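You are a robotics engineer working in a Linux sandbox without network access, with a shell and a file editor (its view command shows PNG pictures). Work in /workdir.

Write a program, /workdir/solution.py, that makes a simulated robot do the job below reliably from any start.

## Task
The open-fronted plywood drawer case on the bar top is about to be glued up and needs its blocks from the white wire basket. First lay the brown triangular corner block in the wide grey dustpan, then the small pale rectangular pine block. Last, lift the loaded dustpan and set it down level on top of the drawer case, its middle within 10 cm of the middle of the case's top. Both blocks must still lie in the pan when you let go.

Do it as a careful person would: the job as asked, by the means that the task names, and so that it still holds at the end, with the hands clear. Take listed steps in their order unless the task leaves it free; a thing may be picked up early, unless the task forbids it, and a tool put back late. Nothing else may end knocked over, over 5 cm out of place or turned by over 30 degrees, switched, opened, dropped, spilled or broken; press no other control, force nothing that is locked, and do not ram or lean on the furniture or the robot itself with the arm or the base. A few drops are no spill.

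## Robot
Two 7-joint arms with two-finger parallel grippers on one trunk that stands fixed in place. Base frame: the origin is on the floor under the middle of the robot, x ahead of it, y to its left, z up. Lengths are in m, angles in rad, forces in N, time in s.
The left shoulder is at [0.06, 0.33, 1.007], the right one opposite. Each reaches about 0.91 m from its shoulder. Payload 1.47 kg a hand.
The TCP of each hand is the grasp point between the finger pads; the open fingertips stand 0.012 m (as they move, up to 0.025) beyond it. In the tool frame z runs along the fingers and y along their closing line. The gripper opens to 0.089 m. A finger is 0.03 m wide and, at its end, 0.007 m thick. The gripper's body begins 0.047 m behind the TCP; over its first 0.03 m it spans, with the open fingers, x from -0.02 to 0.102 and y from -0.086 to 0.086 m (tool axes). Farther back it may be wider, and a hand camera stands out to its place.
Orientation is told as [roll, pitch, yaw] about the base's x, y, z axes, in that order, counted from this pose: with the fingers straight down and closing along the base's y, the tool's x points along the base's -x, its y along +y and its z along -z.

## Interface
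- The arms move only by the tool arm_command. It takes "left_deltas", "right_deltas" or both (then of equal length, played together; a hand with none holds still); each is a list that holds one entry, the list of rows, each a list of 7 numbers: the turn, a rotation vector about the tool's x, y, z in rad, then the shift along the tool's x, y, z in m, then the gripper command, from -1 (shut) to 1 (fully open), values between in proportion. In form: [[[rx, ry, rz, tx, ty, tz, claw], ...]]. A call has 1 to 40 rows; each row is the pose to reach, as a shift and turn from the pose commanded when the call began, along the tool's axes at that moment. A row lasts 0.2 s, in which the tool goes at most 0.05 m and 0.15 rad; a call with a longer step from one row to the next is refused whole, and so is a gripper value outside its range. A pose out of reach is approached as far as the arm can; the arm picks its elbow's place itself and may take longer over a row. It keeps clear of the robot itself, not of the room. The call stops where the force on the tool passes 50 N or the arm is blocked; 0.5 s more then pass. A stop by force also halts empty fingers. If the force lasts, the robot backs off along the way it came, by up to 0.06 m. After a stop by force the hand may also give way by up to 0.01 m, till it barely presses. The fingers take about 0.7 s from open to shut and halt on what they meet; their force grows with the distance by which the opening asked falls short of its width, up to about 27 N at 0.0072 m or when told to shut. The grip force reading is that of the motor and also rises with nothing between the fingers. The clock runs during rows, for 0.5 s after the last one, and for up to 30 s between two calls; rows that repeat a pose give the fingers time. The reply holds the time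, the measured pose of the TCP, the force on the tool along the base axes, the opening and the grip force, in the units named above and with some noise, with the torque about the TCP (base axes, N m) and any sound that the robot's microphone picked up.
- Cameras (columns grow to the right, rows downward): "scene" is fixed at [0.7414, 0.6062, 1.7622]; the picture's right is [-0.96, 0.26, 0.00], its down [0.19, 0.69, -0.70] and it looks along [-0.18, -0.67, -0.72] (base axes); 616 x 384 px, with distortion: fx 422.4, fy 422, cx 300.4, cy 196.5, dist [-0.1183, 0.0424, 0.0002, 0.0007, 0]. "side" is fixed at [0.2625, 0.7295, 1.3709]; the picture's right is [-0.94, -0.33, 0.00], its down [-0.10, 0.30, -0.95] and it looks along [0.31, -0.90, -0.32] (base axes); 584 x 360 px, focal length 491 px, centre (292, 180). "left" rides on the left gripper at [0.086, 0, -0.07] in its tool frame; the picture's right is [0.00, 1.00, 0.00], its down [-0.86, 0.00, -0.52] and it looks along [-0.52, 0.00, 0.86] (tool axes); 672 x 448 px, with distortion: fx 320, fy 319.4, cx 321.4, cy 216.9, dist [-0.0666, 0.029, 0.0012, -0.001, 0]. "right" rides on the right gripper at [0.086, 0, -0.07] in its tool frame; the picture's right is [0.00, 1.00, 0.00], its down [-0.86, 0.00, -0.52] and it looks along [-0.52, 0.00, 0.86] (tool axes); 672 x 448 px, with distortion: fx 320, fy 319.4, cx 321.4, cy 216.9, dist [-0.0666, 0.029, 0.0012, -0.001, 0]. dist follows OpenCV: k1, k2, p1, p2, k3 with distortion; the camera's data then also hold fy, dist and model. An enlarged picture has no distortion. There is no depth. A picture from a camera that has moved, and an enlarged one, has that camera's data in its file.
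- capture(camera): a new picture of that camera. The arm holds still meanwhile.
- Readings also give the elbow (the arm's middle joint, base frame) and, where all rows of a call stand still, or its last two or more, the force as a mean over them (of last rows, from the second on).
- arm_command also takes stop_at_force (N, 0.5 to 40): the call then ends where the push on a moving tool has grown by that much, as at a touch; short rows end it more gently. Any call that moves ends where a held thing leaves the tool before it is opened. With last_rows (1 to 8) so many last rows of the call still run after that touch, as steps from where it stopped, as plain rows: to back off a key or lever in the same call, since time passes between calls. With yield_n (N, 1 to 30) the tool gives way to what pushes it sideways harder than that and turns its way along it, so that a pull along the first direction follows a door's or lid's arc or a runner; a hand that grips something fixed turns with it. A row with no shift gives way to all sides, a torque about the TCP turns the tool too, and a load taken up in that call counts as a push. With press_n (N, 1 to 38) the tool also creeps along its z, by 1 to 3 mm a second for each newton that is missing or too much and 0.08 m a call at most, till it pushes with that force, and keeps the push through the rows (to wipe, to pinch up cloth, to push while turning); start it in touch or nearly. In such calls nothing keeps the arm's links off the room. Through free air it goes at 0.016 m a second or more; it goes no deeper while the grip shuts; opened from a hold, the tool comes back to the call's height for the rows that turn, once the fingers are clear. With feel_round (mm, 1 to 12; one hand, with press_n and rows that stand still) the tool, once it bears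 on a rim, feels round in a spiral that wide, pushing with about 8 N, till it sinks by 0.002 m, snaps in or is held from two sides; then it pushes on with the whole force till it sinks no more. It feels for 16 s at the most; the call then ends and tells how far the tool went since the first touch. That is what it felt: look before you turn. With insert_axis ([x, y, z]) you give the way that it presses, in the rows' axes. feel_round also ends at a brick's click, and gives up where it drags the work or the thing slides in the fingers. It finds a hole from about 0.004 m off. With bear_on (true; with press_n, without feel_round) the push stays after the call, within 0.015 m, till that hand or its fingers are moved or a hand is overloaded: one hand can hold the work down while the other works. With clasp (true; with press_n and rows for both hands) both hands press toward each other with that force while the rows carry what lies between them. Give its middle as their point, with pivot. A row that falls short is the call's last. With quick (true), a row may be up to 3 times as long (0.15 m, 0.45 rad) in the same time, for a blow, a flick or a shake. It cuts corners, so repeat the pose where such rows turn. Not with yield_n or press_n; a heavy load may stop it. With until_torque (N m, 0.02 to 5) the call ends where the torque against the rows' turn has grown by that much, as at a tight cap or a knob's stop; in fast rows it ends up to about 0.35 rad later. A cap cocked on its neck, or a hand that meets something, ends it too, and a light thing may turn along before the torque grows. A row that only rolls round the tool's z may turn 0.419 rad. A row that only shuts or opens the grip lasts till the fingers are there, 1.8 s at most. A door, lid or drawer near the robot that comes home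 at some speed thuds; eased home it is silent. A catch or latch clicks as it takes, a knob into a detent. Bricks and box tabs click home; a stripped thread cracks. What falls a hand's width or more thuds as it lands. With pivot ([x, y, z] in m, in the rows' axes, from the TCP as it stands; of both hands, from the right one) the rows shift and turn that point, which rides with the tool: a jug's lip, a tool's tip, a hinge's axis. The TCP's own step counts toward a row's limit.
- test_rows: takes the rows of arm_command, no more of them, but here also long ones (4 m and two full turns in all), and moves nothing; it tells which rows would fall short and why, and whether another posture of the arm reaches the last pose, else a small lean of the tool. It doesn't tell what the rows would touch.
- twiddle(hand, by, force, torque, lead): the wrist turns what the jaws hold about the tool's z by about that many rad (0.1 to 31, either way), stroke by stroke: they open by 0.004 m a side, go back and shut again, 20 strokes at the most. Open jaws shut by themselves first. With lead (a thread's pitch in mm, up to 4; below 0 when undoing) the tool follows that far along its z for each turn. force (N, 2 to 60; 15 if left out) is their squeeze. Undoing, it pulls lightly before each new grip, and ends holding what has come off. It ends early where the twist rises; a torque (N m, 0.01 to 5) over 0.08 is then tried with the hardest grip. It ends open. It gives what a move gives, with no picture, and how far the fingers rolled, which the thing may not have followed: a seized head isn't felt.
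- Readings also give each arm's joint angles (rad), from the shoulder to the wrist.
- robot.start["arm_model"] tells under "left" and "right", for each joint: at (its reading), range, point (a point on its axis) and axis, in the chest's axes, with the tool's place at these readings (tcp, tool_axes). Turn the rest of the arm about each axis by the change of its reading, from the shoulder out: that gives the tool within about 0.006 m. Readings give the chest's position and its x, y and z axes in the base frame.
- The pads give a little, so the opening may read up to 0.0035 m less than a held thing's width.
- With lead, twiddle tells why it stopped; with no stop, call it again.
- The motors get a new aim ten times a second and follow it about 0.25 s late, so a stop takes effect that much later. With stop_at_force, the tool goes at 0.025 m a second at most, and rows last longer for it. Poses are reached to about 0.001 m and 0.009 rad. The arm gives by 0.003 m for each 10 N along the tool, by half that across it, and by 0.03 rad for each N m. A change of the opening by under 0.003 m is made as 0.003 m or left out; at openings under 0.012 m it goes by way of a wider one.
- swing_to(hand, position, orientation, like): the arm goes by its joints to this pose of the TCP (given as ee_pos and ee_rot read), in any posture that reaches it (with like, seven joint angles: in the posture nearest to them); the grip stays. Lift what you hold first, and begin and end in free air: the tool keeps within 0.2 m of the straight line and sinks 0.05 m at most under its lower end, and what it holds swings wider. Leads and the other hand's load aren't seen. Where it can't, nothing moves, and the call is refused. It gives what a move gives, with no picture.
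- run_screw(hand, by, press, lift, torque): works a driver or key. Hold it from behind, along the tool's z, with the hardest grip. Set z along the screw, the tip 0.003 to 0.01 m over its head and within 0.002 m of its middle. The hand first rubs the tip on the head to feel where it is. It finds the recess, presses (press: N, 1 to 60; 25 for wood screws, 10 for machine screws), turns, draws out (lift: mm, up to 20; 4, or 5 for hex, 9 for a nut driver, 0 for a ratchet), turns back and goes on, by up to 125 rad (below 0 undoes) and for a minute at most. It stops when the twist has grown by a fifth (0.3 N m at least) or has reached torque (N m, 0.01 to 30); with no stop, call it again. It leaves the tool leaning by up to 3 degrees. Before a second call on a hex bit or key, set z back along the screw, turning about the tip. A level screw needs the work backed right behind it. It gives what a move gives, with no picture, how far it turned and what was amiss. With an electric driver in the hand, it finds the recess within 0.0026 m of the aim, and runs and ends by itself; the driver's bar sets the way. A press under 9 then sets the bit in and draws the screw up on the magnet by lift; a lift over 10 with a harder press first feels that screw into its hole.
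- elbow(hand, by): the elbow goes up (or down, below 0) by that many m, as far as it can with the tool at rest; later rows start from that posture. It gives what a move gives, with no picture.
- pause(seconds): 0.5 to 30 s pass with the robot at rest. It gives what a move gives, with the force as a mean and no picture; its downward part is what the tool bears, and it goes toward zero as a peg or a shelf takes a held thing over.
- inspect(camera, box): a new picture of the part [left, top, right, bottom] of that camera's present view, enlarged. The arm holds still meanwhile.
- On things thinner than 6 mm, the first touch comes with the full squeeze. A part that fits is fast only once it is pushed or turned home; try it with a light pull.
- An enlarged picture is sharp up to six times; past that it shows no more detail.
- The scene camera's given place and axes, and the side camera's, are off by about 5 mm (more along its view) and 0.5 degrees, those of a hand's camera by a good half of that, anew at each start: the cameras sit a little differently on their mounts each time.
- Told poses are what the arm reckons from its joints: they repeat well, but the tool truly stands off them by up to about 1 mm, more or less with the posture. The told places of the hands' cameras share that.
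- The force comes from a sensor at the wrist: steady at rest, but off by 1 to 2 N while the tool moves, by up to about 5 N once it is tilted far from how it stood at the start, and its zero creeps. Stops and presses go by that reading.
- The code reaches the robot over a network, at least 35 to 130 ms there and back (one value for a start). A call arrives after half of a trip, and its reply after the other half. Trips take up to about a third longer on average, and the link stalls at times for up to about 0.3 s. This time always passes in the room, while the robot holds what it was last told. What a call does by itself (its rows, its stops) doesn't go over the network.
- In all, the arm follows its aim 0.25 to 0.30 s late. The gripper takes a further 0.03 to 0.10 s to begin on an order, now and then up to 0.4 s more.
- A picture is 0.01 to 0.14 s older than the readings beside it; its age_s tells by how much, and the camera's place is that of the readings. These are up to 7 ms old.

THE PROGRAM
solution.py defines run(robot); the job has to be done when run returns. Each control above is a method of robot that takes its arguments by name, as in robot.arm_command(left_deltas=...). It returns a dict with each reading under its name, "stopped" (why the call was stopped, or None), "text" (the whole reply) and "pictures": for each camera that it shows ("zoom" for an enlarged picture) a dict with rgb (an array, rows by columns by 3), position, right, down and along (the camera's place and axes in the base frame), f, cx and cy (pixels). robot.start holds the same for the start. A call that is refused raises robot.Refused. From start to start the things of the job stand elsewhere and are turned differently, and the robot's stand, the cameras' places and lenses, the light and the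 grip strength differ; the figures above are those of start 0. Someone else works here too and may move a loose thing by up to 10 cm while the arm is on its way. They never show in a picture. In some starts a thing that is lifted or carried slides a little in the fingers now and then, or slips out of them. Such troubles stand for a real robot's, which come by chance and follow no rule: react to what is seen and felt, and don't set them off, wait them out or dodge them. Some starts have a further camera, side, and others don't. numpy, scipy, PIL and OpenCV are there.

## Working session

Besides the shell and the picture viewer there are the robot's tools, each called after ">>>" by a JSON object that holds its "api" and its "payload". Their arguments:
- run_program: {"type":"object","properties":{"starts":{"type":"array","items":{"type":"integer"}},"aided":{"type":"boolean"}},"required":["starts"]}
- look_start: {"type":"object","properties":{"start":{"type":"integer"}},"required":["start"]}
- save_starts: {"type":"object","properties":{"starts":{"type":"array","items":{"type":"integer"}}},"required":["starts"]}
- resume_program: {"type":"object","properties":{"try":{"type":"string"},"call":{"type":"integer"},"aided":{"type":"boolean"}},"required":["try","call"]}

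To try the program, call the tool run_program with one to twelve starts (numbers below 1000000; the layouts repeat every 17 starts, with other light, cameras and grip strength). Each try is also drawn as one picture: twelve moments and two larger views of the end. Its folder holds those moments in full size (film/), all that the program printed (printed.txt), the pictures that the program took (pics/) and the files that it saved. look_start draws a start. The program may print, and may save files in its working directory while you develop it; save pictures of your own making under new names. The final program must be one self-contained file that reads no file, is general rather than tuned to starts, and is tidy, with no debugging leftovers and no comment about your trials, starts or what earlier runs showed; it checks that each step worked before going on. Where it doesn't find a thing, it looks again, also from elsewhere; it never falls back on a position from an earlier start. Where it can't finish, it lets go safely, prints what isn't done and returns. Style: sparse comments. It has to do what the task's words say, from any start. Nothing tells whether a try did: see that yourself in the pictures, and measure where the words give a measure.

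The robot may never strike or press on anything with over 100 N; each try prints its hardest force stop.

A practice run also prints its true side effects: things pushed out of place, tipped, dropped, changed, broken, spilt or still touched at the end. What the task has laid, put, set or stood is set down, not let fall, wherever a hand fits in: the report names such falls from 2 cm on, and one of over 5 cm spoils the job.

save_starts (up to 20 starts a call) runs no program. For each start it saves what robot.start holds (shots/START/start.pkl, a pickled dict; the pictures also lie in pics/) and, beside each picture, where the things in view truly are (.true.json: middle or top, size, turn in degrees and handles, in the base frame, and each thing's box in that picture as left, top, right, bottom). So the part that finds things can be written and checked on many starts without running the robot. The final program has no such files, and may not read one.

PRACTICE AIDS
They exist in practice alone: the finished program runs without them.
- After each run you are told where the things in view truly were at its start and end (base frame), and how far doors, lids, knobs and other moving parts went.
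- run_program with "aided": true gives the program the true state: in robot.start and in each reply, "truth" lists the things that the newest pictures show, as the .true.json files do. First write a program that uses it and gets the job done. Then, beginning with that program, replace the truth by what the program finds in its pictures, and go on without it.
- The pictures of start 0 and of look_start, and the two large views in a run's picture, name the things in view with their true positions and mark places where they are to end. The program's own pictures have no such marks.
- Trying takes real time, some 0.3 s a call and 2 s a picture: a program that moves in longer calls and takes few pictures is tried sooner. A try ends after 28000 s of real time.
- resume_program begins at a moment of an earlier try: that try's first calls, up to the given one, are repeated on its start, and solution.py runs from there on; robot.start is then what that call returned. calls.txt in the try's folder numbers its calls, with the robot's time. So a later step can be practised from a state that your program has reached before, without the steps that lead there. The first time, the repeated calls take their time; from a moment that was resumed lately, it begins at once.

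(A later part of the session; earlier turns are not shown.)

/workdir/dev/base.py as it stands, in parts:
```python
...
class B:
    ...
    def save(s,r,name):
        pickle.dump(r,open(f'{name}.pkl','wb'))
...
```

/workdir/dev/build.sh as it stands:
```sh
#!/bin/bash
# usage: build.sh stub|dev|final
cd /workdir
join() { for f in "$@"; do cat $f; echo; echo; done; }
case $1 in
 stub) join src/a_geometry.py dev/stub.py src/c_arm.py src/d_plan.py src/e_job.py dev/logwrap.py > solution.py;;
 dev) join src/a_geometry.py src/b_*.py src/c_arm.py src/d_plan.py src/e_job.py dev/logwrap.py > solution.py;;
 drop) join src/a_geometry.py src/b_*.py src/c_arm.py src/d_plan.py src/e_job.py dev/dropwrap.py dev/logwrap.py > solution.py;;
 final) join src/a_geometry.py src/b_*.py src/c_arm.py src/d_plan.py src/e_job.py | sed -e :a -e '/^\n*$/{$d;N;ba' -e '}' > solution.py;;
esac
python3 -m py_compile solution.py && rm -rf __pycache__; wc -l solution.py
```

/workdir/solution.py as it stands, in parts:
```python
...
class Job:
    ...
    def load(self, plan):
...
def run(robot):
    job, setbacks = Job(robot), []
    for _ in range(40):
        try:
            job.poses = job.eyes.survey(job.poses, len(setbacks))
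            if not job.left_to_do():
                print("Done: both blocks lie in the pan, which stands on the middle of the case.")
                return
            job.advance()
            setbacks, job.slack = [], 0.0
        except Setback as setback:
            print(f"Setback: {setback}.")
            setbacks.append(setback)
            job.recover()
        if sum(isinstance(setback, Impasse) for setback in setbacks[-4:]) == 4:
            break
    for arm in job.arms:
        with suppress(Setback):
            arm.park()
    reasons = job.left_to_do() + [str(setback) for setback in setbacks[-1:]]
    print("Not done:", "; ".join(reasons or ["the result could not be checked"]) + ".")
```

>>> {"api": "run_program", "payload": {"starts": [79,101,103,72,74,75,76,80,81,82,85,87]}}

```text
start 79: the program ran to its end; ended at 196 s after 95 calls; force stops 0; side effects: none; picture: runs/033_start79/film.png
truly, at the start (base frame, m): corner block middle [0.493, 0.232, 0.92], turned -92.0 degrees; dustpan middle [0.493, -0.231, 0.927], turned -97.0 degrees; pine block middle [0.496, 0.371, 0.91], turned -2.0 degrees; plywood drawer case middle [0.835, -0.169, 0.965], turned 93.0 degrees; freezer basket middle [0.492, 0.301, 0.98], turned -2.0 degrees; heavy program button middle [0.35, 0.092, 0.815], slid to -0.0 (shut 0.0, open 0.002); normal program button middle [0.35, 0.069, 0.815], slid to -0.0 (shut 0.0, open 0.002); eco program button middle [0.35, 0.045, 0.815], slid to -0.0 (shut 0.0, open 0.002); glass program button middle [0.35, 0.022, 0.815], slid to -0.0 (shut 0.0, open 0.002); rapid program button middle [0.35, -0.002, 0.815], slid to -0.0 (shut 0.0, open 0.002); rinse program button middle [0.35, -0.025, 0.815], slid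 to -0.0 (shut 0.0, open 0.002); dishwasher start button middle [0.35, -0.17, 0.819], slid to -0.0 (shut 0.0, open 0.002)
truly, at the end (base frame, m): corner block middle [0.82, -0.123, 1.059], turned 92.0 degrees; dustpan middle [0.785, -0.17, 1.068], turned 3.0 degrees; pine block middle [0.84, -0.227, 1.049], turned 32.0 degrees; plywood drawer case middle [0.835, -0.169, 0.965], turned 93.0 degrees; freezer basket middle [0.492, 0.301, 0.98], turned -2.0 degrees; started nail middle [0.717, -0.235, 1.035], slid to 0.02 (shut 0.0, open 0.02)
truly, parts that move: heavy program button slides from 0 (shut) to 2 (open) mm: -0 at the start, -0 to -0 on the way, -0 at the end; normal program button slides from 0 (shut) to 2 (open) mm: -0 at the start, -0 to -0 on the way, -0 at the end; eco program button slides from 0 (shut) to 2 (open) mm: -0 at the start, -0 to -0 on the way, -0 at the end; glass program button slides from 0 (shut) to 2 (open) mm: -0 at the start, -0 to -0 on the way, -0 at the end; rapid program button slides from 0 (shut) to 2 (open) mm: -0 at the start, -0 to -0 on the way, -0 at the end; rinse program button slides from 0 (shut) to 2 (open) mm: -0 at the start, -0 to -0 on the way, -0 at the end; dishwasher start button slides from 0 (shut) to 2 (open) mm: -0 at the start, -0 to -0 on the way, -0 at the end; started nail slides from 0 (shut) to 20 (open) mm: 20 at the start, 20 to 20 on the way, 20 at the end
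Setback: the corner block slipped out of the fingers.
Done: both blocks lie in the pan, which stands on the middle of the case.

start 101: the program ran to its end; ended at 322 s after 169 calls; force stops 0; side effects: none; picture: runs/033_start101/film.png
truly, at the start (base frame, m): corner block middle [0.492, 0.188, 0.92], turned -91.0 degrees; dustpan middle [0.453, -0.199, 0.927], turned -100.0 degrees; pine block middle [0.486, 0.329, 0.91], turned 0.0 degrees; plywood drawer case middle [0.821, -0.163, 0.965], turned -87.0 degrees; freezer basket middle [0.487, 0.259, 0.98], turned 0.0 degrees; dishwasher start button middle [0.35, -0.22, 0.819], slid to -0.0 (shut 0.0, open 0.002)
truly, at the end (base frame, m): corner block middle [0.839, -0.196, 1.059], turned -72.0 degrees; dustpan middle [0.767, -0.162, 1.068], turned 3.0 degrees; pine block middle [0.812, -0.097, 1.049], turned 3.0 degrees; plywood drawer case middle [0.821, -0.163, 0.965], turned -87.0 degrees; freezer basket middle [0.487, 0.259, 0.98], turned 0.0 degrees
truly, parts that move: dishwasher start button slides from 0 (shut) to 2 (open) mm: -0 at the start, -0 to -0 on the way, -0 at the end; started screw slides from 0 (shut) to 16 (open) mm: 0.1 at the start, 0.1 to 0.1 on the way, 0.1 at the end; half driven screw slides from 0 (shut) to 16 (open) mm: 9.7 at the start, 9.7 to 9.7 on the way, 9.7 at the end; misplaced screw slides from 0 (shut) to 16 (open) mm: 16 at the start, 16 to 16 on the way, 16 at the end; dishwasher door turns from 0 (shut) to 88 (open) degrees: 0 at the start, 0 to 0 on the way, 0 at the end; tape hook slides from 0 (shut) to 600 (open) mm: -0 at the start, -0 to -0 on the way, -0 at the end; tape measure lock slides from 0 (shut) to 13 (open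) mm: 0 at the start, 0 to 0 on the way, 0 at the end; short bar clamp trigger turns from 0 (shut) to 24 (open) degrees: -0 at the start, -0 to -0 on the way, -0 at the end
Setback: the corner block has moved.
Done: both blocks lie in the pan, which stands on the middle of the case.

start 103: the program ran to its end; ended at 248 s after 179 calls; force stops 0; side effects: none; picture: runs/033_start103/film.png
truly, at the start (base frame, m): corner block middle [0.4, -0.06, 0.92], turned -90.0 degrees; dustpan middle [0.417, -0.456, 0.927], turned -80.0 degrees; pine block middle [0.4, 0.08, 0.91], turned 0.0 degrees; plywood drawer case middle [0.815, -0.454, 0.965], turned -93.0 degrees; freezer basket middle [0.4, 0.01, 0.98], turned 0.0 degrees; tape hook middle [0.433, 0.238, 0.917], slid to -0.0 (shut 0.0, open 0.6); tape measure lock middle [0.48, 0.234, 0.917], slid to 0.0 (shut 0.0, open 0.013); heavy program button middle [0.25, -0.208, 0.815], slid to -0.0 (shut 0.0, open 0.002); normal program button middle [0.25, -0.232, 0.815], slid to -0.0 (shut 0.0, open 0.002); tape measure middle [0.468, 0.281, 0.917], turned -90.0 degrees; eco program button middle [0.25, -0.255, 0.815], slid to -0.0 (shut 0.0, open 0.002)
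truly, at the end (base frame, m): corner block middle [0.4, -0.06, 0.92], turned -90.0 degrees; dustpan middle [0.417, -0.456, 0.927], turned -80.0 degrees; pine block middle [0.4, 0.08, 0.91], turned 0.0 degrees; plywood drawer case middle [0.815, -0.454, 0.965], turned -93.0 degrees
truly, parts that move: tape hook slides from 0 (shut) to 600 (open) mm: -0 at the start, -0 to -0 on the way, -0 at the end; tape measure lock slides from 0 (shut) to 13 (open) mm: 0 at the start, 0 to 0 on the way, 0 at the end; heavy program button slides from 0 (shut) to 2 (open) mm: -0 at the start, -0 to -0 on the way, -0 at the end; normal program button slides from 0 (shut) to 2 (open) mm: -0 at the start, -0 to -0 on the way, -0 at the end; eco program button slides from 0 (shut) to 2 (open) mm: -0 at the start, -0 to -0 on the way, -0 at the end
Setback: the right arm did not arrive (out of reach).
Setback: the right arm did not arrive (out of reach).
Setback: the right arm did not arrive (out of reach).
Setback: the right arm did not arrive (out of reach).
Setback: the right arm did not arrive (out of reach).
Setback: the right arm did not arrive (out of reach).
Setback: the right arm did not arrive (out of reach).
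Setback: the right arm did not arrive (out of reach).
Setback: the right arm did not arrive (out of reach).
Setback: the right arm did not arrive (out of reach).
Setback: the right arm did not arrive (out of reach).
Setback: the right arm did not arrive (out of reach).
Setback: the right arm did not arrive (out of reach).
Setback: the right arm did not arrive (out of reach).
Setback: the right arm did not arrive (out of reach).
Setback: the right arm did not arrive (out of reach).
Setback: the right arm did not arrive (out of reach).
Setback: the right arm did not arrive (out of reach).
Setback: the right arm did not arrive (out of reach).
Setback: the right arm did not arrive (out of reach).
Setback: the right arm did not arrive (out of reach).
Setback: the right arm did not arrive (out of reach).
Setback: the right arm did not arrive (out of reach).
Setback: the right arm did not arrive (out of reach).
Setback: the right arm did not arrive (out of reach).
Setback: the right arm did not arrive (out of reach).
Setback: the right arm did not arrive (out of reach).
Setback: the right arm did not arrive (out of reach).
Setback: the right arm did not arrive (out of reach).
Setback: the right arm did not arrive (out of reach).
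Setback: the right arm did not arrive (out of reach).
Setback: the right arm did not arrive (out of reach).
Setback: the right arm did not arrive (out of reach).
Setback: the right arm did not arrive (out of reach).
Setback: the right arm did not arrive (out of reach).
Setback: the right arm did not arrive (out of reach).
Setback: the right arm did not arrive (out of reach).
Setback: the right arm did not arrive (out of reach).
Setback: the right arm did not arrive (out of reach).
Setback: the right arm did not arrive (out of reach).
Not done: nothing has been moved; the right arm did not arrive (out of reach).

start 72: the program ran to its end; ended at 274 s after 162 calls; force stops 0; side effects: none; picture: runs/033_start72/film.png
truly, at the start (base frame, m): corner block middle [0.45, 0.49, 0.92], turned -90.0 degrees; dustpan middle [0.426, 0.069, 0.927], turned -2.0 degrees; pine block middle [0.45, 0.63, 0.91], turned 0.0 degrees; plywood drawer case middle [0.825, 0.171, 0.965], turned 94.0 degrees; freezer basket middle [0.45, 0.56, 0.98], turned 0.0 degrees; dishwasher start button middle [0.3, 0.08, 0.819], slid to -0.0 (shut 0.0, open 0.002); cancel button middle [0.3, 0.175, 0.815], slid to -0.0 (shut 0.0, open 0.002); heavy program button middle [0.3, 0.342, 0.815], slid to -0.0 (shut 0.0, open 0.002); normal program button middle [0.3, 0.318, 0.815], slid to -0.0 (shut 0.0, open 0.002); eco program button middle [0.3, 0.295, 0.815], slid to -0.0 (shut 0.0, open 0.002); rinse program button middle [0.3, 0.224, 0.815], slid to -0.0 (shut 0.0, open 0.002); glass program button middle [0.3, 0.271, 0.815], slid to -0.0 (shut 0.0, open 0.002); rapid program button middle [0.3, 0.248, 0.815], slid to -0.0 (shut 0.0, open 0.002)
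truly, at the end (base frame, m): corner block middle [0.851, 0.138, 1.059], turned 20.0 degrees; dustpan middle [0.773, 0.17, 1.068], turned 5.0 degrees; pine block middle [0.819, 0.236, 1.05], turned 5.0 degrees; plywood drawer case middle [0.825, 0.171, 0.965], turned 94.0 degrees
truly, parts that move: dishwasher start button slides from 0 (shut) to 2 (open) mm: -0 at the start, -0 to -0 on the way, -0 at the end; cancel button slides from 0 (shut) to 2 (open) mm: -0 at the start, -0 to -0 on the way, -0 at the end; heavy program button slides from 0 (shut) to 2 (open) mm: -0 at the start, -0 to -0 on the way, -0 at the end; normal program button slides from 0 (shut) to 2 (open) mm: -0 at the start, -0 to -0 on the way, -0 at the end; eco program button slides from 0 (shut) to 2 (open) mm: -0 at the start, -0 to -0 on the way, -0 at the end; rinse program button slides from 0 (shut) to 2 (open) mm: -0 at the start, -0 to -0 on the way, -0 at the end; glass program button slides from 0 (shut) to 2 (open) mm: -0 at the start, -0 to -0 on the way, -0 at the end; rapid program button slides from 0 (shut) to 2 (open) mm: -0 at the start, -0 to -0 on the way, -0 at the end
Setback: the corner block has moved.
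Setback: the corner block slipped out of the fingers.
Done: both blocks lie in the pan, which stands on the middle of the case.

start 74: the program ran to its end; ended at 196 s after 101 calls; force stops 0; side effects: none; picture: runs/033_start74/film.png
truly, at the start (base frame, m): corner block middle [0.493, 0.142, 0.92], turned -88.0 degrees; dustpan middle [0.48, -0.192, 0.927], turned 100.0 degrees; pine block middle [0.487, 0.282, 0.91], turned 2.0 degrees; plywood drawer case middle [0.875, -0.197, 0.965], turned -96.0 degrees; freezer basket middle [0.489, 0.212, 0.98], turned 2.0 degrees; dishwasher start button middle [0.35, -0.27, 0.819], slid to -0.0 (shut 0.0, open 0.002); cancel button middle [0.35, -0.175, 0.815], slid to -0.0 (shut 0.0, open 0.002)
truly, at the end (base frame, m): corner block middle [0.856, -0.23, 1.059], turned 160.0 degrees; dustpan middle [0.82, -0.191, 1.068], turned -7.0 degrees; pine block middle [0.875, -0.131, 1.049], turned 176.0 degrees; plywood drawer case middle [0.875, -0.197, 0.965], turned -96.0 degrees; freezer basket middle [0.489, 0.212, 0.98], turned 2.0 degrees
truly, parts that move: dishwasher start button slides from 0 (shut) to 2 (open) mm: -0 at the start, -0 to -0 on the way, -0 at the end; cancel button slides from 0 (shut) to 2 (open) mm: -0 at the start, -0 to -0 on the way, -0 at the end; tape hook slides from 0 (shut) to 600 (open) mm: -0 at the start, -0 to -0 on the way, -0 at the end; tape measure lock slides from 0 (shut) to 13 (open) mm: 0 at the start, 0 to 0 on the way, 0 at the end; half driven screw slides from 0 (shut) to 16 (open) mm: 9.7 at the start, 9.7 to 9.7 on the way, 9.7 at the end; short bar clamp trigger turns from 0 (shut) to 24 (open) degrees: -0 at the start,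 -0 to -0 on the way, -0 at the end; short bar clamp release button slides from 0 (shut) to 3 (open) mm: -0 at the start, -0 to -0 on the way, -0 at the end; short bar clamp jaw slides from 0 (shut) to 167 (open) mm: 15 at the start, 15 to 15 on the way, 15 at the end
Done: both blocks lie in the pan, which stands on the middle of the case.

start 75: the program ran to its end; ended at 177 s after 103 calls; force stops 0; side effects: none; picture: runs/033_start75/film.png
truly, at the start (base frame, m): corner block middle [0.497, 0.186, 0.92], turned -90.0 degrees; dustpan middle [0.473, -0.267, 0.927], turned 77.0 degrees; pine block middle [0.488, 0.327, 0.91], turned 1.0 degrees; plywood drawer case middle [0.841, -0.181, 0.965], turned 69.0 degrees; freezer basket middle [0.491, 0.257, 0.98], turned 1.0 degrees; heavy program button middle [0.35, 0.042, 0.815], slid to -0.0 (shut 0.0, open 0.002); normal program button middle [0.35, 0.019, 0.815], slid to -0.0 (shut 0.0, open 0.002); dishwasher start button middle [0.35, -0.22, 0.819], slid to -0.0 (shut 0.0, open 0.002); eco program button middle [0.35, -0.005, 0.815], slid to -0.0 (shut 0.0, open 0.002); glass program button middle [0.35, -0.028, 0.815], slid to -0.0 (shut 0.0, open 0.002); rapid program button middle [0.35, -0.052, 0.815], slid to -0.0 (shut 0.0, open 0.002)
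truly, at the end (base frame, m): corner block middle [0.837, -0.209, 1.059], turned -110.0 degrees; dustpan middle [0.79, -0.163, 1.068], turned -21.0 degrees; pine block middle [0.861, -0.117, 1.05], turned 177.0 degrees; plywood drawer case middle [0.841, -0.181, 0.965], turned 69.0 degrees; freezer basket middle [0.491, 0.257, 0.98], turned 1.0 degrees; started nail middle [0.706, -0.193, 1.035], slid to 0.02 (shut 0.0, open 0.02)
truly, parts that move: heavy program button slides from 0 (shut) to 2 (open) mm: -0 at the start, -0 to -0 on the way, -0 at the end; normal program button slides from 0 (shut) to 2 (open) mm: -0 at the start, -0 to -0 on the way, -0 at the end; dishwasher start button slides from 0 (shut) to 2 (open) mm: -0 at the start, -0 to -0 on the way, -0 at the end; eco program button slides from 0 (shut) to 2 (open) mm: -0 at the start, -0 to -0 on the way, -0 at the end; glass program button slides from 0 (shut) to 2 (open) mm: -0 at the start, -0 to -0 on the way, -0 at the end; rapid program button slides from 0 (shut) to 2 (open) mm: -0 at the start, -0 to -0 on the way, -0 at the end; started nail slides from 0 (shut) to 20 (open) mm: 20 at the start, 20 to 20 on the way, 20 at the end; tape hook slides from 0 (shut) to 600 (open) mm: -0 at the start, -0 to -0 on the way, -0 at the end
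Done: both blocks lie in the pan, which stands on the middle of the case.

start 76: the program ran to its end; ended at 179 s after 102 calls; force stops 0; side effects: none; picture: runs/033_start76/film.png
truly, at the start (base frame, m): corner block middle [0.491, 0.189, 0.92], turned -91.0 degrees; dustpan middle [0.52, -0.278, 0.927], turned 90.0 degrees; pine block middle [0.485, 0.33, 0.91], turned 0.0 degrees; plywood drawer case middle [0.853, -0.067, 0.965], turned 87.0 degrees; freezer basket middle [0.486, 0.26, 0.98], turned 0.0 degrees; dishwasher start button middle [0.35, -0.22, 0.819], slid to -0.0 (shut 0.0, open 0.002)
truly, at the end (base frame, m): corner block middle [0.872, -0.023, 1.059], turned -77.0 degrees; dustpan middle [0.8, -0.066, 1.068], turned -3.0 degrees; pine block middle [0.89, -0.101, 1.049], turned -92.0 degrees; plywood drawer case middle [0.853, -0.067, 0.965], turned 87.0 degrees; freezer basket middle [0.486, 0.26, 0.98], turned 0.0 degrees
truly, parts that move: dishwasher start button slides from 0 (shut) to 2 (open) mm: -0 at the start, -0 to -0 on the way, -0 at the end; tape hook slides from 0 (shut) to 600 (open) mm: -0 at the start, -0 to -0 on the way, -0 at the end; tape measure lock slides from 0 (shut) to 13 (open) mm: 0 at the start, 0 to 0 on the way, 0 at the end; started nail slides from 0 (shut) to 20 (open) mm: 20 at the start, 20 to 20 on the way, 20 at the end; short bar clamp trigger turns from 0 (shut) to 24 (open) degrees: -0 at the start, -0 to -0 on the way, -0 at the end; short bar clamp release button slides from 0 (shut) to 3 (open) mm: -0 at the start, -0 to -0 on the way, -0 at the end; short bar clamp jaw slides from 0 (shut) to 167 (open) mm: 15 at the start, 15 to 15 on the way, 15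 at the end; cordless driver trigger slides from 0 (shut) to 8 (open) mm: -0 at the start, -0 to -0 on the way, -0 at the end
Done: both blocks lie in the pan, which stands on the middle of the case.

start 80: the program ran to its end; ended at 178 s after 99 calls; force stops 0; side effects: none; picture: runs/033_start80/film.png
truly, at the start (base frame, m): corner block middle [0.45, 0.49, 0.92], turned -90.0 degrees; dustpan middle [0.434, -0.011, 0.927], turned 7.0 degrees; pine block middle [0.45, 0.63, 0.91], turned 0.0 degrees; plywood drawer case middle [0.835, 0.243, 0.965], turned 94.0 degrees; dishwasher start button middle [0.3, 0.08, 0.819], slid to -0.0 (shut 0.0, open 0.002); glass program button middle [0.3, 0.272, 0.815], slid to -0.0 (shut 0.0, open 0.002); eco program button middle [0.3, 0.295, 0.815], slid to -0.0 (shut 0.0, open 0.002); rapid program button middle [0.3, 0.248, 0.815], slid to -0.0 (shut 0.0, open 0.002); normal program button middle [0.3, 0.319, 0.815], slid to -0.0 (shut 0.0, open 0.002); rinse program button middle [0.3, 0.225, 0.815], slid to -0.0 (shut 0.0, open 0.002); heavy program button middle [0.3, 0.342, 0.815], slid to -0.0 (shut 0.0, open 0.002); cancel button middle [0.3, 0.175, 0.815], slid to -0.0 (shut 0.0, open 0.002); cross head screwdriver middle [0.72, -0.193, 0.908], turned -4.0 degrees; freezer basket middle [0.45, 0.56, 0.98], turned 0.0 degrees
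truly, at the end (base frame, m): corner block middle [0.813, 0.206, 1.058], turned 169.0 degrees; dustpan middle [0.78, 0.242, 1.068], turned 4.0 degrees; pine block middle [0.826, 0.308, 1.05], turned -26.0 degrees; plywood drawer case middle [0.835, 0.243, 0.965], turned 94.0 degrees; started nail middle [0.718, 0.175, 1.035], slid to 0.02 (shut 0.0, open 0.02)
truly, parts that move: dishwasher start button slides from 0 (shut) to 2 (open) mm: -0 at the start, -0 to -0 on the way, -0 at the end; glass program button slides from 0 (shut) to 2 (open) mm: -0 at the start, -0 to -0 on the way, -0 at the end; eco program button slides from 0 (shut) to 2 (open) mm: -0 at the start, -0 to -0 on the way, -0 at the end; rapid program button slides from 0 (shut) to 2 (open) mm: -0 at the start, -0 to -0 on the way, -0 at the end; normal program button slides from 0 (shut) to 2 (open) mm: -0 at the start, -0 to -0 on the way, -0 at the end; rinse program button slides from 0 (shut) to 2 (open) mm: -0 at the start, -0 to -0 on the way, -0 at the end; heavy program button slides from 0 (shut) to 2 (open) mm: -0 at the start, -0 to -0 on the way, -0 at the end; cancel button slides from 0 (shut) to 2 (open) mm: -0 at the start, -0 to -0 on the way, -0 at the end
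Done: both blocks lie in the pan, which stands on the middle of the case.

start 81: the program ran to its end; ended at 203 s after 102 calls; force stops 0; side effects: none; picture: runs/033_start81/film.png
truly, at the start (base frame, m): corner block middle [0.55, 0.14, 0.92], turned -90.0 degrees; dustpan middle [0.498, -0.305, 0.927], turned 94.0 degrees; pine block middle [0.55, 0.28, 0.91], turned 0.0 degrees; plywood drawer case middle [0.896, -0.217, 0.965], turned -108.0 degrees; freezer basket middle [0.55, 0.21, 0.98], turned 0.0 degrees; heavy program button middle [0.4, -0.008, 0.815], slid to -0.0 (shut 0.0, open 0.002); normal program button middle [0.4, -0.032, 0.815], slid to -0.0 (shut 0.0, open 0.002); eco program button middle [0.4, -0.055, 0.815], slid to -0.0 (shut 0.0, open 0.002); glass program button middle [0.4, -0.079, 0.815], slid to -0.0 (shut 0.0, open 0.002); rapid program button middle [0.4, -0.102, 0.815], slid to -0.0 (shut 0.0, open 0.002); rinse program button middle [0.4, -0.126, 0.815], slid to -0.0 (shut 0.0, open 0.002); cancel button middle [0.4, -0.175, 0.815], slid to -0.0 (shut 0.0, open 0.002)
truly, at the end (base frame, m): corner block middle [0.895, -0.241, 1.059], turned -106.0 degrees; dustpan middle [0.847, -0.194, 1.068], turned -18.0 degrees; pine block middle [0.916, -0.147, 1.049], turned 179.0 degrees; plywood drawer case middle [0.896, -0.217, 0.965], turned -108.0 degrees; freezer basket middle [0.55, 0.21, 0.98], turned 0.0 degrees
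truly, parts that move: heavy program button slides from 0 (shut) to 2 (open) mm: -0 at the start, -0 to -0 on the way, -0 at the end; normal program button slides from 0 (shut) to 2 (open) mm: -0 at the start, -0 to -0 on the way, -0 at the end; eco program button slides from 0 (shut) to 2 (open) mm: -0 at the start, -0 to -0 on the way, -0 at the end; glass program button slides from 0 (shut) to 2 (open) mm: -0 at the start, -0 to -0 on the way, -0 at the end; rapid program button slides from 0 (shut) to 2 (open) mm: -0 at the start, -0 to -0 on the way, -0 at the end; rinse program button slides from 0 (shut) to 2 (open) mm: -0 at the start, -0 to -0 on the way, -0 at the end; cancel button slides from 0 (shut) to 2 (open) mm: -0 at the start, -0 to -0 on the way, -0 at the end; tape hook slides from 0 (shut) to 600 (open) mm: -0 at the start, -0 to -0 on the way, -0 at the end
Done: both blocks lie in the pan, which stands on the middle of the case.

start 82: the program ran to its end; ended at 943 s after 450 calls; force stops 0; side effects: none; picture: runs/033_start82/film.png
truly, at the start (base frame, m): corner block middle [0.55, 0.19, 0.92], turned -90.0 degrees; dustpan middle [0.533, -0.248, 0.927], turned -65.0 degrees; pine block middle [0.55, 0.33, 0.91], turned 0.0 degrees; plywood drawer case middle [0.888, -0.223, 0.965], turned 95.0 degrees; freezer basket middle [0.55, 0.26, 0.98], turned 0.0 degrees; heavy program button middle [0.4, 0.042, 0.815], slid to -0.0 (shut 0.0, open 0.002); normal program button middle [0.4, 0.018, 0.815], slid to -0.0 (shut 0.0, open 0.002); eco program button middle [0.4, -0.005, 0.815], slid to -0.0 (shut 0.0, open 0.002); glass program button middle [0.4, -0.029, 0.815], slid to -0.0 (shut 0.0, open 0.002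); rapid program button middle [0.4, -0.052, 0.815], slid to -0.0 (shut 0.0, open 0.002); rinse program button middle [0.4, -0.076, 0.815], slid to -0.0 (shut 0.0, open 0.002)
truly, at the end (base frame, m): corner block middle [1.022, -0.261, 1.054], turned 49.0 degrees; dustpan middle [0.837, -0.23, 1.068], turned 5.0 degrees; pine block middle [0.873, -0.183, 1.049], turned 108.0 degrees; plywood drawer case middle [0.888, -0.223, 0.965], turned 95.0 degrees; freezer basket middle [0.55, 0.26, 0.98], turned 0.0 degrees
truly, parts that move: heavy program button slides from 0 (shut) to 2 (open) mm: -0 at the start, -0 to -0 on the way, -0 at the end; normal program button slides from 0 (shut) to 2 (open) mm: -0 at the start, -0 to -0 on the way, -0 at the end; eco program button slides from 0 (shut) to 2 (open) mm: -0 at the start, -0 to -0 on the way, -0 at the end; glass program button slides from 0 (shut) to 2 (open) mm: -0 at the start, -0 to -0 on the way, -0 at the end; rapid program button slides from 0 (shut) to 2 (open) mm: -0 at the start, -0 to -0 on the way, -0 at the end; rinse program button slides from 0 (shut) to 2 (open) mm: -0 at the start, -0 to -0 on the way, -0 at the end; started nail slides from 0 (shut) to 20 (open) mm: 20 at the start, 20 to 20 on the way, 20 at the end; dishwasher door turns from 0 (shut) to 88 (open) degrees: 0 at the start, 0 to 0 on the way, 0 at the end
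Setback: the corner block slipped out of the fingers.
Setback: the corner block slipped out of the fingers.
Setback: the corner block has moved.
Setback: the corner block slipped out of the fingers.
Setback: the corner block slipped out of the fingers.
Setback: the corner block slipped out of the fingers.
Setback: the corner block slipped out of the fingers.
Setback: the corner block slipped out of the fingers.
Setback: the dustpan slipped out of the fingers.
Setback: the pine block has moved.
Setback: the dustpan slipped out of the fingers.
Done: both blocks lie in the pan, which stands on the middle of the case.

start 85: the program ran to its end; ended at 305 s after 163 calls; force stops 0; side effects: none; picture: runs/033_start85/film.png
truly, at the start (base frame, m): corner block middle [0.55, 0.09, 0.92], turned -90.0 degrees; dustpan middle [0.523, -0.42, 0.927], turned 74.0 degrees; pine block middle [0.55, 0.23, 0.91], turned 0.0 degrees; plywood drawer case middle [0.867, -0.101, 0.965], turned 93.0 degrees; freezer basket middle [0.55, 0.16, 0.98], turned 0.0 degrees; heavy program button middle [0.4, -0.058, 0.815], slid to -0.0 (shut 0.0, open 0.002); normal program button middle [0.4, -0.082, 0.815], slid to -0.0 (shut 0.0, open 0.002); cancel button middle [0.4, -0.225, 0.815], slid to -0.0 (shut 0.0, open 0.002); rinse program button middle [0.4, -0.176, 0.815], slid to -0.0 (shut 0.0, open 0.002); dishwasher start button middle [0.4, -0.32, 0.819], slid to -0.0 (shut 0.0, open 0.002); rapid program button middle [0.4, -0.152, 0.815], slid to -0.0 (shut 0.0, open 0.002); eco program button middle [0.4, -0.105, 0.815], slid to -0.0 (shut 0.0, open 0.002); glass program button middle [0.4, -0.129, 0.815], slid to -0.0 (shut 0.0, open 0.002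); tape hook middle [0.583, 0.388, 0.917], slid to -0.0 (shut 0.0, open 0.6)
truly, at the end (base frame, m): corner block middle [0.895, -0.135, 1.059], turned -70.0 degrees; dustpan middle [0.817, -0.105, 1.068], turned 3.0 degrees; pine block middle [0.864, -0.038, 1.05], turned -144.0 degrees; plywood drawer case middle [0.867, -0.101, 0.965], turned 93.0 degrees; freezer basket middle [0.55, 0.16, 0.98], turned 0.0 degrees
truly, parts that move: heavy program button slides from 0 (shut) to 2 (open) mm: -0 at the start, -0 to -0 on the way, -0 at the end; normal program button slides from 0 (shut) to 2 (open) mm: -0 at the start, -0 to -0 on the way, -0 at the end; cancel button slides from 0 (shut) to 2 (open) mm: -0 at the start, -0 to -0 on the way, -0 at the end; rinse program button slides from 0 (shut) to 2 (open) mm: -0 at the start, -0 to -0 on the way, -0 at the end; dishwasher start button slides from 0 (shut) to 2 (open) mm: -0 at the start, -0 to -0 on the way, -0 at the end; rapid program button slides from 0 (shut) to 2 (open) mm: -0 at the start, -0 to -0 on the way, -0 at the end; eco program button slides from 0 (shut) to 2 (open) mm: -0 at the start, -0 to -0 on the way, -0 at the end; glass program button slides from 0 (shut) to 2 (open) mm: -0 at the start, -0 to -0 on the way, -0 at the end
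Setback: the corner block has moved.
Done: both blocks lie in the pan, which stands on the middle of the case.

start 87: the program ran to its end; ended at 207 s after 117 calls; force stops 0; side effects: none; picture: runs/033_start87/film.png
truly, at the start (base frame, m): corner block middle [0.49, 0.189, 0.92], turned -91.0 degrees; dustpan middle [0.503, -0.13, 0.927], turned 94.0 degrees; pine block middle [0.484, 0.33, 0.91], turned 0.0 degrees; plywood drawer case middle [0.86, -0.108, 0.965], turned 76.0 degrees; freezer basket middle [0.485, 0.26, 0.98], turned 0.0 degrees; dishwasher start button middle [0.35, -0.22, 0.819], slid to -0.0 (shut 0.0, open 0.002)
truly, at the end (base frame, m): corner block middle [0.835, -0.134, 1.058], turned 92.0 degrees; dustpan middle [0.81, -0.093, 1.068], turned -14.0 degrees; pine block middle [0.863, -0.06, 1.049], turned -133.0 degrees; plywood drawer case middle [0.86, -0.108, 0.965], turned 76.0 degrees; freezer basket middle [0.485, 0.26, 0.98], turned 0.0 degrees
truly, parts that move: dishwasher start button slides from 0 (shut) to 2 (open) mm: -0 at the start, -0 to -0 on the way, -0 at the end; tape hook slides from 0 (shut) to 600 (open) mm: -0 at the start, -0 to -0 on the way, -0 at the end; tape measure lock slides from 0 (shut) to 13 (open) mm: 0 at the start, 0 to 0 on the way, 0 at the end; started nail slides from 0 (shut) to 20 (open) mm: 20 at the start, 20 to 20 on the way, 20 at the end; short bar clamp trigger turns from 0 (shut) to 24 (open) degrees: -0 at the start, -0 to -0 on the way, -0 at the end; short bar clamp jaw slides from 0 (shut) to 167 (open) mm: 15 at the start, 15 to 15 on the way, 15 at the end; cordless driver trigger slides from 0 (shut) to 8 (open) mm: -0 at the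 start, -0 to -0 on the way, -0 at the end; started screw slides from 0 (shut) to 16 (open) mm: 0.1 at the start, 0.1 to 0.1 on the way, 0.1 at the end
Setback: the corner block has moved.
Done: both blocks lie in the pan, which stands on the middle of the case.
```

```bash
cd /workdir; head -14 runs/033_start103/calls.txt; ls runs/033_start103/pics | head -20; ls runs/033_start82/pics | grep png | sort -n | tail -40 | tr '\n' ' '; ls runs/033_start82/film; python3 -c "
from PIL import Image
import glob
fs=sorted(glob.glob('runs/033_start103/film/*.png'))
fs=[fs[0],fs[1],fs[2],fs[-1]]+['runs/033_start103/pics/000_scene.png','runs/033_start103/pics/000_right.png']
im=Image.new('RGB',(672*3,448*2))
for i,f in enumerate(fs): im.paste(Image.open(f).resize((672,448)),(672*(i%3),448*(i//3)))
im.save('dev/m1.png')"
```

```text
1 3.6 s swing_to
2 9.9 s swing_to
3 10.0 s capture
4 10.2 s capture
5 11.2 s arm_command
6 20.2 s swing_to
7 22.0 s swing_to
8 22.0 s capture
9 22.1 s capture
10 23.0 s arm_command
11 24.4 s arm_command
12 27.0 s arm_command
13 28.8 s swing_to
14 28.9 s capture
000_left.json
000_left.png
000_right.json
000_right.png
000_scene.json
000_scene.png
000_side.json
000_side.png
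004_left.json
004_left.png
005_right.json
005_right.png
010_left.json
010_left.png
011_right.json
011_right.png
019_left.json
019_left.png
020_right.json
020_right.png
371_left.png 372_right.png 376_left.png 377_right.png 380_left.png 381_right.png 384_left.png 385_right.png 389_left.png 390_right.png 394_right.png 400_left.png 401_right.png 404_left.png 405_right.png 409_right.png 411_right.png 421_right.png 423_right.png 433_left.png 434_right.png 437_left.png 438_right.png 444_right.png 446_right.png 456_left.png 457_right.png 460_left.png 461_right.png 466_right.png 469_right.png 475_right.png 476_left.png 477_scene.png 479_right.png 480_left.png 488_left.png 489_right.png 492_left.png 493_right.png 00_0s.png
01_50s.png
02_100s.png
03_130s.png
04_174s.png
05_235s.png
06_336s.png
07_425s.png
08_538s.png
09_642s.png
10_858s.png
11_943s.png
```

View /workdir/dev/m1.png

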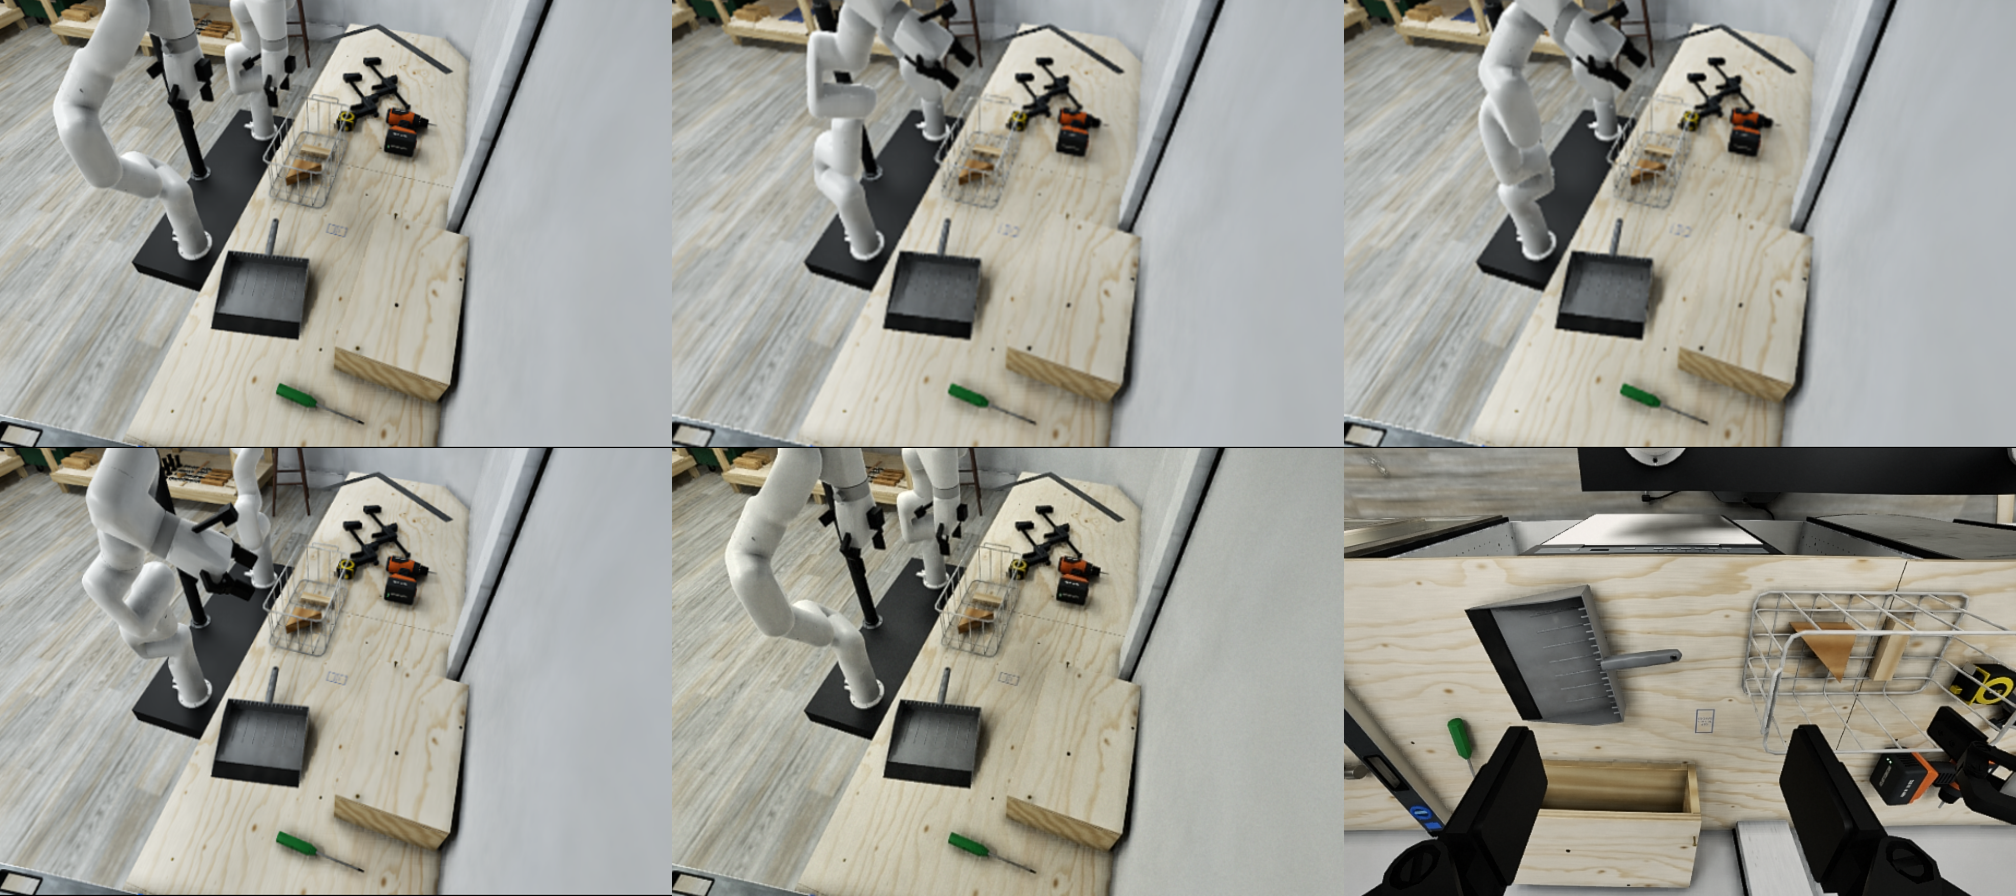

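>>> {"api": "save_starts", "payload": {"starts": [103]}}

```text
shots/103: start.pkl, pics/000_scene.true.json, pics/000_right.true.json, pics/000_left.true.json, pics/000_side.true.json
```

```bash
cd /workdir; python3 - <<'E'
import pickle,glob,numpy as np
for f in sorted(glob.glob('shots/*/start.pkl'),key=lambda f:int(f.split('/')[1])):
    s=pickle.load(open(f,'rb'))
    print(f.split('/')[1],np.round(s['left_joint angles'],1),np.round(s['left_ee_pos'],2),'|',np.round(s['right_joint angles'],1),np.round(s['right_ee_pos'],2))
print(s['arm_model']['right'])
E
cp solution.py dev/final_033.py
dev/build.sh dev; sed -i 's/for _ in range(40):/for _ in range(3):/' solution.py; grep -h "^[0-9]* swing_to" runs/032_start86/log.txt | cut -c1-170 | head -8
```

```text
0 [ 0.7 -0.2 -0.   1.6 -0.   1.8 -2.5] [0.38 0.09 1.2 ] | [ 1.3 -0.6 -0.5  1.6 -0.3  2.1 -2.4] [ 0.3  -0.25  1.27]
1 [ 0.8  0.5  0.2  0.4 -0.1  2.2 -2.2] [ 0.39 -0.06  1.25] | [ 1.1 -0.8 -0.3  1.8 -0.3  2.1 -2.4] [ 0.26 -0.29  1.25]
2 [ 1.3 -0.5 -0.5  1.6 -0.2  2.  -2.4] [0.34 0.2  1.24] | [-1.  -0.7  0.5  1.7  0.3  2.   2.7] [ 0.33 -0.33  1.24]
3 [-1.2 -0.7  0.5  1.7  0.4  2.1  2.5] [0.32 0.34 1.24] | [ 0.6 -0.   0.1  1.4  0.   1.8 -2.4] [ 0.39 -0.03  1.2 ]
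4 [ 1.  -0.6 -0.3  1.5 -0.2  2.2 -2.5] [0.28 0.27 1.29] | [ 0.8 -0.1  0.1  1.5  0.   1.8 -2.2] [0.32 0.01 1.2 ]
5 [ 0.6 -0.3  0.1  1.4  0.   2.1 -2.5] [0.3  0.13 1.29] | [-1.2 -0.7  0.5  1.7  0.4  2.1  2.6] [ 0.33 -0.33  1.23]
6 [ 0.7 -0.2  0.   1.3  0.   2.  -2.4] [0.31 0.08 1.28] | [ 1.1 -0.7 -0.5  1.7 -0.4  2.  -2.6] [ 0.33 -0.33  1.23]
7 [ 1.2 -0.4 -0.5  1.6 -0.2  1.9 -2.4] [0.36 0.16 1.23] | [ 1.7 -0.7 -0.9  1.4 -0.6  2.1 -2.5] [ 0.43 -0.33  1.23]
8 [ 1.2 -0.3 -0.5  1.5 -0.2  1.9 -2.4] [0.36 0.15 1.23] | [ 1.7 -0.7 -0.9  1.4 -0.6  2.1 -2.5] [ 0.43 -0.33  1.23]
9 [ 0.6 -0.2  0.1  1.3  0.   2.  -2.4] [0.3  0.1  1.28] | [ 0.9 -0.4 -0.2  1.4 -0.1  2.1 -2.4] [ 0.27 -0.17  1.29]
10 [ 0.6 -0.1  0.1  1.4  0.   1.8 -2.5] [0.39 0.06 1.22] | [ 1.  -0.4 -0.2  1.3 -0.1  2.2 -2.4] [ 0.25 -0.2   1.32]
12 [ 1.  -0.6 -0.2  1.4 -0.1  2.3 -2.4] [0.2  0.25 1.32] | [ 0.8 -0.1  0.1  1.5  0.   1.8 -2.2] [ 0.32 -0.    1.2 ]
13 [ 0.7 -0.3  0.1  1.5  0.   1.9 -2.4] [0.31 0.1  1.25] | [ 0.9 -0.3 -0.1  1.3 -0.1  2.2 -2.4] [ 0.28 -0.16  1.32]
14 [ 0.7 -0.2 -0.1  1.5 -0.   1.8 -2.5] [0.38 0.11 1.22] | [ 1.2 -0.6 -0.5  1.7 -0.3  2.  -2.4] [ 0.32 -0.22  1.24]
15 [ 0.9  0.   0.1  1.3 -0.   1.8 -2.2] [ 0.32 -0.05  1.2 ] | [ 1.1 -0.7 -0.4  1.5 -0.3  2.2 -2.5] [ 0.27 -0.29  1.29]
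16 [ 0.9 -0.3 -0.3  1.5 -0.1  1.9 -2.5] [0.37 0.14 1.23] | [-0.9 -0.7  0.5  1.7  0.3  2.   2.7] [ 0.33 -0.33  1.23]
45 [ 0.7 -0.2  0.1  1.3  0.   2.  -2.4] [0.31 0.08 1.28] | [-0.9 -0.6  0.4  1.7  0.3  2.   2.7] [ 0.33 -0.33  1.23]
103 [ 0.9 -0.   0.1  1.4  0.   1.8 -2.2] [ 0.32 -0.03  1.2 ] | [ 1.1 -0.7 -0.3  1.4 -0.3  2.4 -2.5] [ 0.23 -0.32  1.32]
{'at': [1.08158, -0.66741, -0.29985, 1.40866, -0.26232, 2.36161, -2.48657], 'range': [[-3.05433, 3.05433], [-2.02458, 2.05949], [-3.05433, 3.05433], [-0.05236, 3.15905], [-3.05433, 3.05433], [-1.65806, 3.10669], [-3.05433, 3.05433]], 'point': [[0.06, -0.33, 0.0], [0.06, -0.33, 0.0], [-0.0252, -0.4901, 0.2301], [0.007, -0.4626, 0.2612], [0.1683, -0.3642, 0.5572], [0.1683, -0.3642, 0.5572], [0.2285, -0.3179, 0.4601]], 'axis': [[0.0, 0.0, 1.0], [-0.8827, 0.47, 0.0], [-0.2909, -0.5463, 0.7854], [-0.7343, 0.6538, 0.1828], [0.5584, 0.4285, 0.7104], [-0.609, 0.7932, 0.0003], [-0.0008, -0.0002, -1.0]], 'slides': [False, False, False, False, False, False, False], 'tcp': [0.2284, -0.3179, 0.3103], 'tool_axes': [[-1.0, 0.0001, 0.0008], [0.0001, 1.0, -0.0002], [-0.0008, -0.0002, -1.0]]}
1376 solution.py
1 swing_to left n0 sfNone t3.7 p[0.4499, 0.2598, 1.4103] r[   0.   57. -180.] q[0.3, -0.6, -0.0, 1.8, -0.3, 1.0, 0.3] e1.27 gap0.0888 F[-0.3, 0.6, 0.2] T[-0.05, 0.0, -0.1
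2 swing_to right n0 sfNone t7.5 p[0.4507, -0.2602, 1.4102] r[  -0.   57. -180.] q[0.4, -0.6, -0.0, 1.8, -0.3, 1.0, 0.3] e1.27 gap0.0888 F[-0.4, 0.4, 0.5] T[-0.03, 0.02, -
9 swing_to left n0 sfNone t26.6 p[0.4204, 0.5604, 1.3803] r[  0.  57. 145.] q[-0.2, -0.1, -0.8, 1.3, 1.0, 1.8, -1.3] e1.30 gap0.0888 F[-0.7, 0.4, 0.1] T[-0.03, -0.03, -0.
10 swing_to right n0 sfNone t28.3 p[0.3686, -0.4225, 1.1697] r[   0.   10. -170.] q[-0.3, -0.6, -0.0, 2.0, 0.1, 1.6, -0.5] e1.28 gap0.0888 F[-0.1, 0.1, 0.4] T[-0.01, -0.0
28 swing_to right n0 sfNone t56.5 p[0.4497, -0.2598, 1.4106] r[   0.   58. -180.] q[0.3, -0.6, -0.0, 1.8, -0.3, 1.0, 0.3] e1.27 gap0.028 F[-0.3, 0.2, -0.1] T[-0.01, -0.04
30 swing_to left n0 sfNone t60.5 p[0.4496, 0.2596, 1.41] r[ -0.  57. 180.] q[0.3, -0.6, -0.0, 1.8, -0.3, 1.0, 0.3] e1.27 gap0.0888 F[-0.6, 0.6, 0.6] T[-0.05, 0.03, -0.12]
37 swing_to left n0 sfNone t69.0 p[0.4198, 0.5603, 1.3803] r[  0.  57. 145.] q[-0.2, -0.1, -0.8, 1.3, 1.0, 1.8, -1.3] e1.30 gap0.0888 F[-0.4, 0.8, 0.2] T[-0.05, 0.01, -0.
38 swing_to right n0 sfNone t70.5 p[0.3769, -0.0348, 1.1811] r[   0.  -10. -135.] q[0.6, 0.1, 0.2, 1.3, -0.0, 1.9, -0.0] e1.29 gap0.0888 F[0.0, 0.1, 0.4] T[-0.01, 0.0, 0.
```

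>>> {"api": "run_program", "payload": {"starts": [103], "aided": true}}

```text
start 103: the program ran to its end; ended at 24 s after 17 calls; force stops 0; side effects: none; picture: runs/035_start103/film.png
truly, at the start (base frame, m): corner block middle [0.4, -0.06, 0.92], turned -90.0 degrees; dustpan middle [0.417, -0.456, 0.927], turned -80.0 degrees; pine block middle [0.4, 0.08, 0.91], turned 0.0 degrees; plywood drawer case middle [0.815, -0.454, 0.965], turned -93.0 degrees; freezer basket middle [0.4, 0.01, 0.98], turned 0.0 degrees; tape hook middle [0.433, 0.238, 0.917], slid to -0.0 (shut 0.0, open 0.6); tape measure lock middle [0.48, 0.234, 0.917], slid to 0.0 (shut 0.0, open 0.013); heavy program button middle [0.25, -0.208, 0.815], slid to -0.0 (shut 0.0, open 0.002); normal program button middle [0.25, -0.232, 0.815], slid to -0.0 (shut 0.0, open 0.002); tape measure middle [0.468, 0.281, 0.917], turned -90.0 degrees; eco program button middle [0.25, -0.255, 0.815], slid to -0.0 (shut 0.0, open 0.002)
truly, at the end (base frame, m): corner block middle [0.4, -0.06, 0.92], turned -90.0 degrees; dustpan middle [0.417, -0.456, 0.927], turned -80.0 degrees; pine block middle [0.4, 0.08, 0.91], turned 0.0 degrees; plywood drawer case middle [0.815, -0.454, 0.965], turned -93.0 degrees
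truly, parts that move: tape hook slides from 0 (shut) to 600 (open) mm: -0 at the start, -0 to -0 on the way, -0 at the end; tape measure lock slides from 0 (shut) to 13 (open) mm: 0 at the start, 0 to 0 on the way, 0 at the end; heavy program button slides from 0 (shut) to 2 (open) mm: -0 at the start, -0 to -0 on the way, -0 at the end; normal program button slides from 0 (shut) to 2 (open) mm: -0 at the start, -0 to -0 on the way, -0 at the end; eco program button slides from 0 (shut) to 2 (open) mm: -0 at the start, -0 to -0 on the way, -0 at the end
[6] Setback: the right arm did not arrive (out of reach).
[11] Setback: the right arm did not arrive (out of reach).
[12] Setback: the right arm did not arrive (out of reach).
[14] Not done: nothing has been moved; the right arm did not arrive (out of reach).
```

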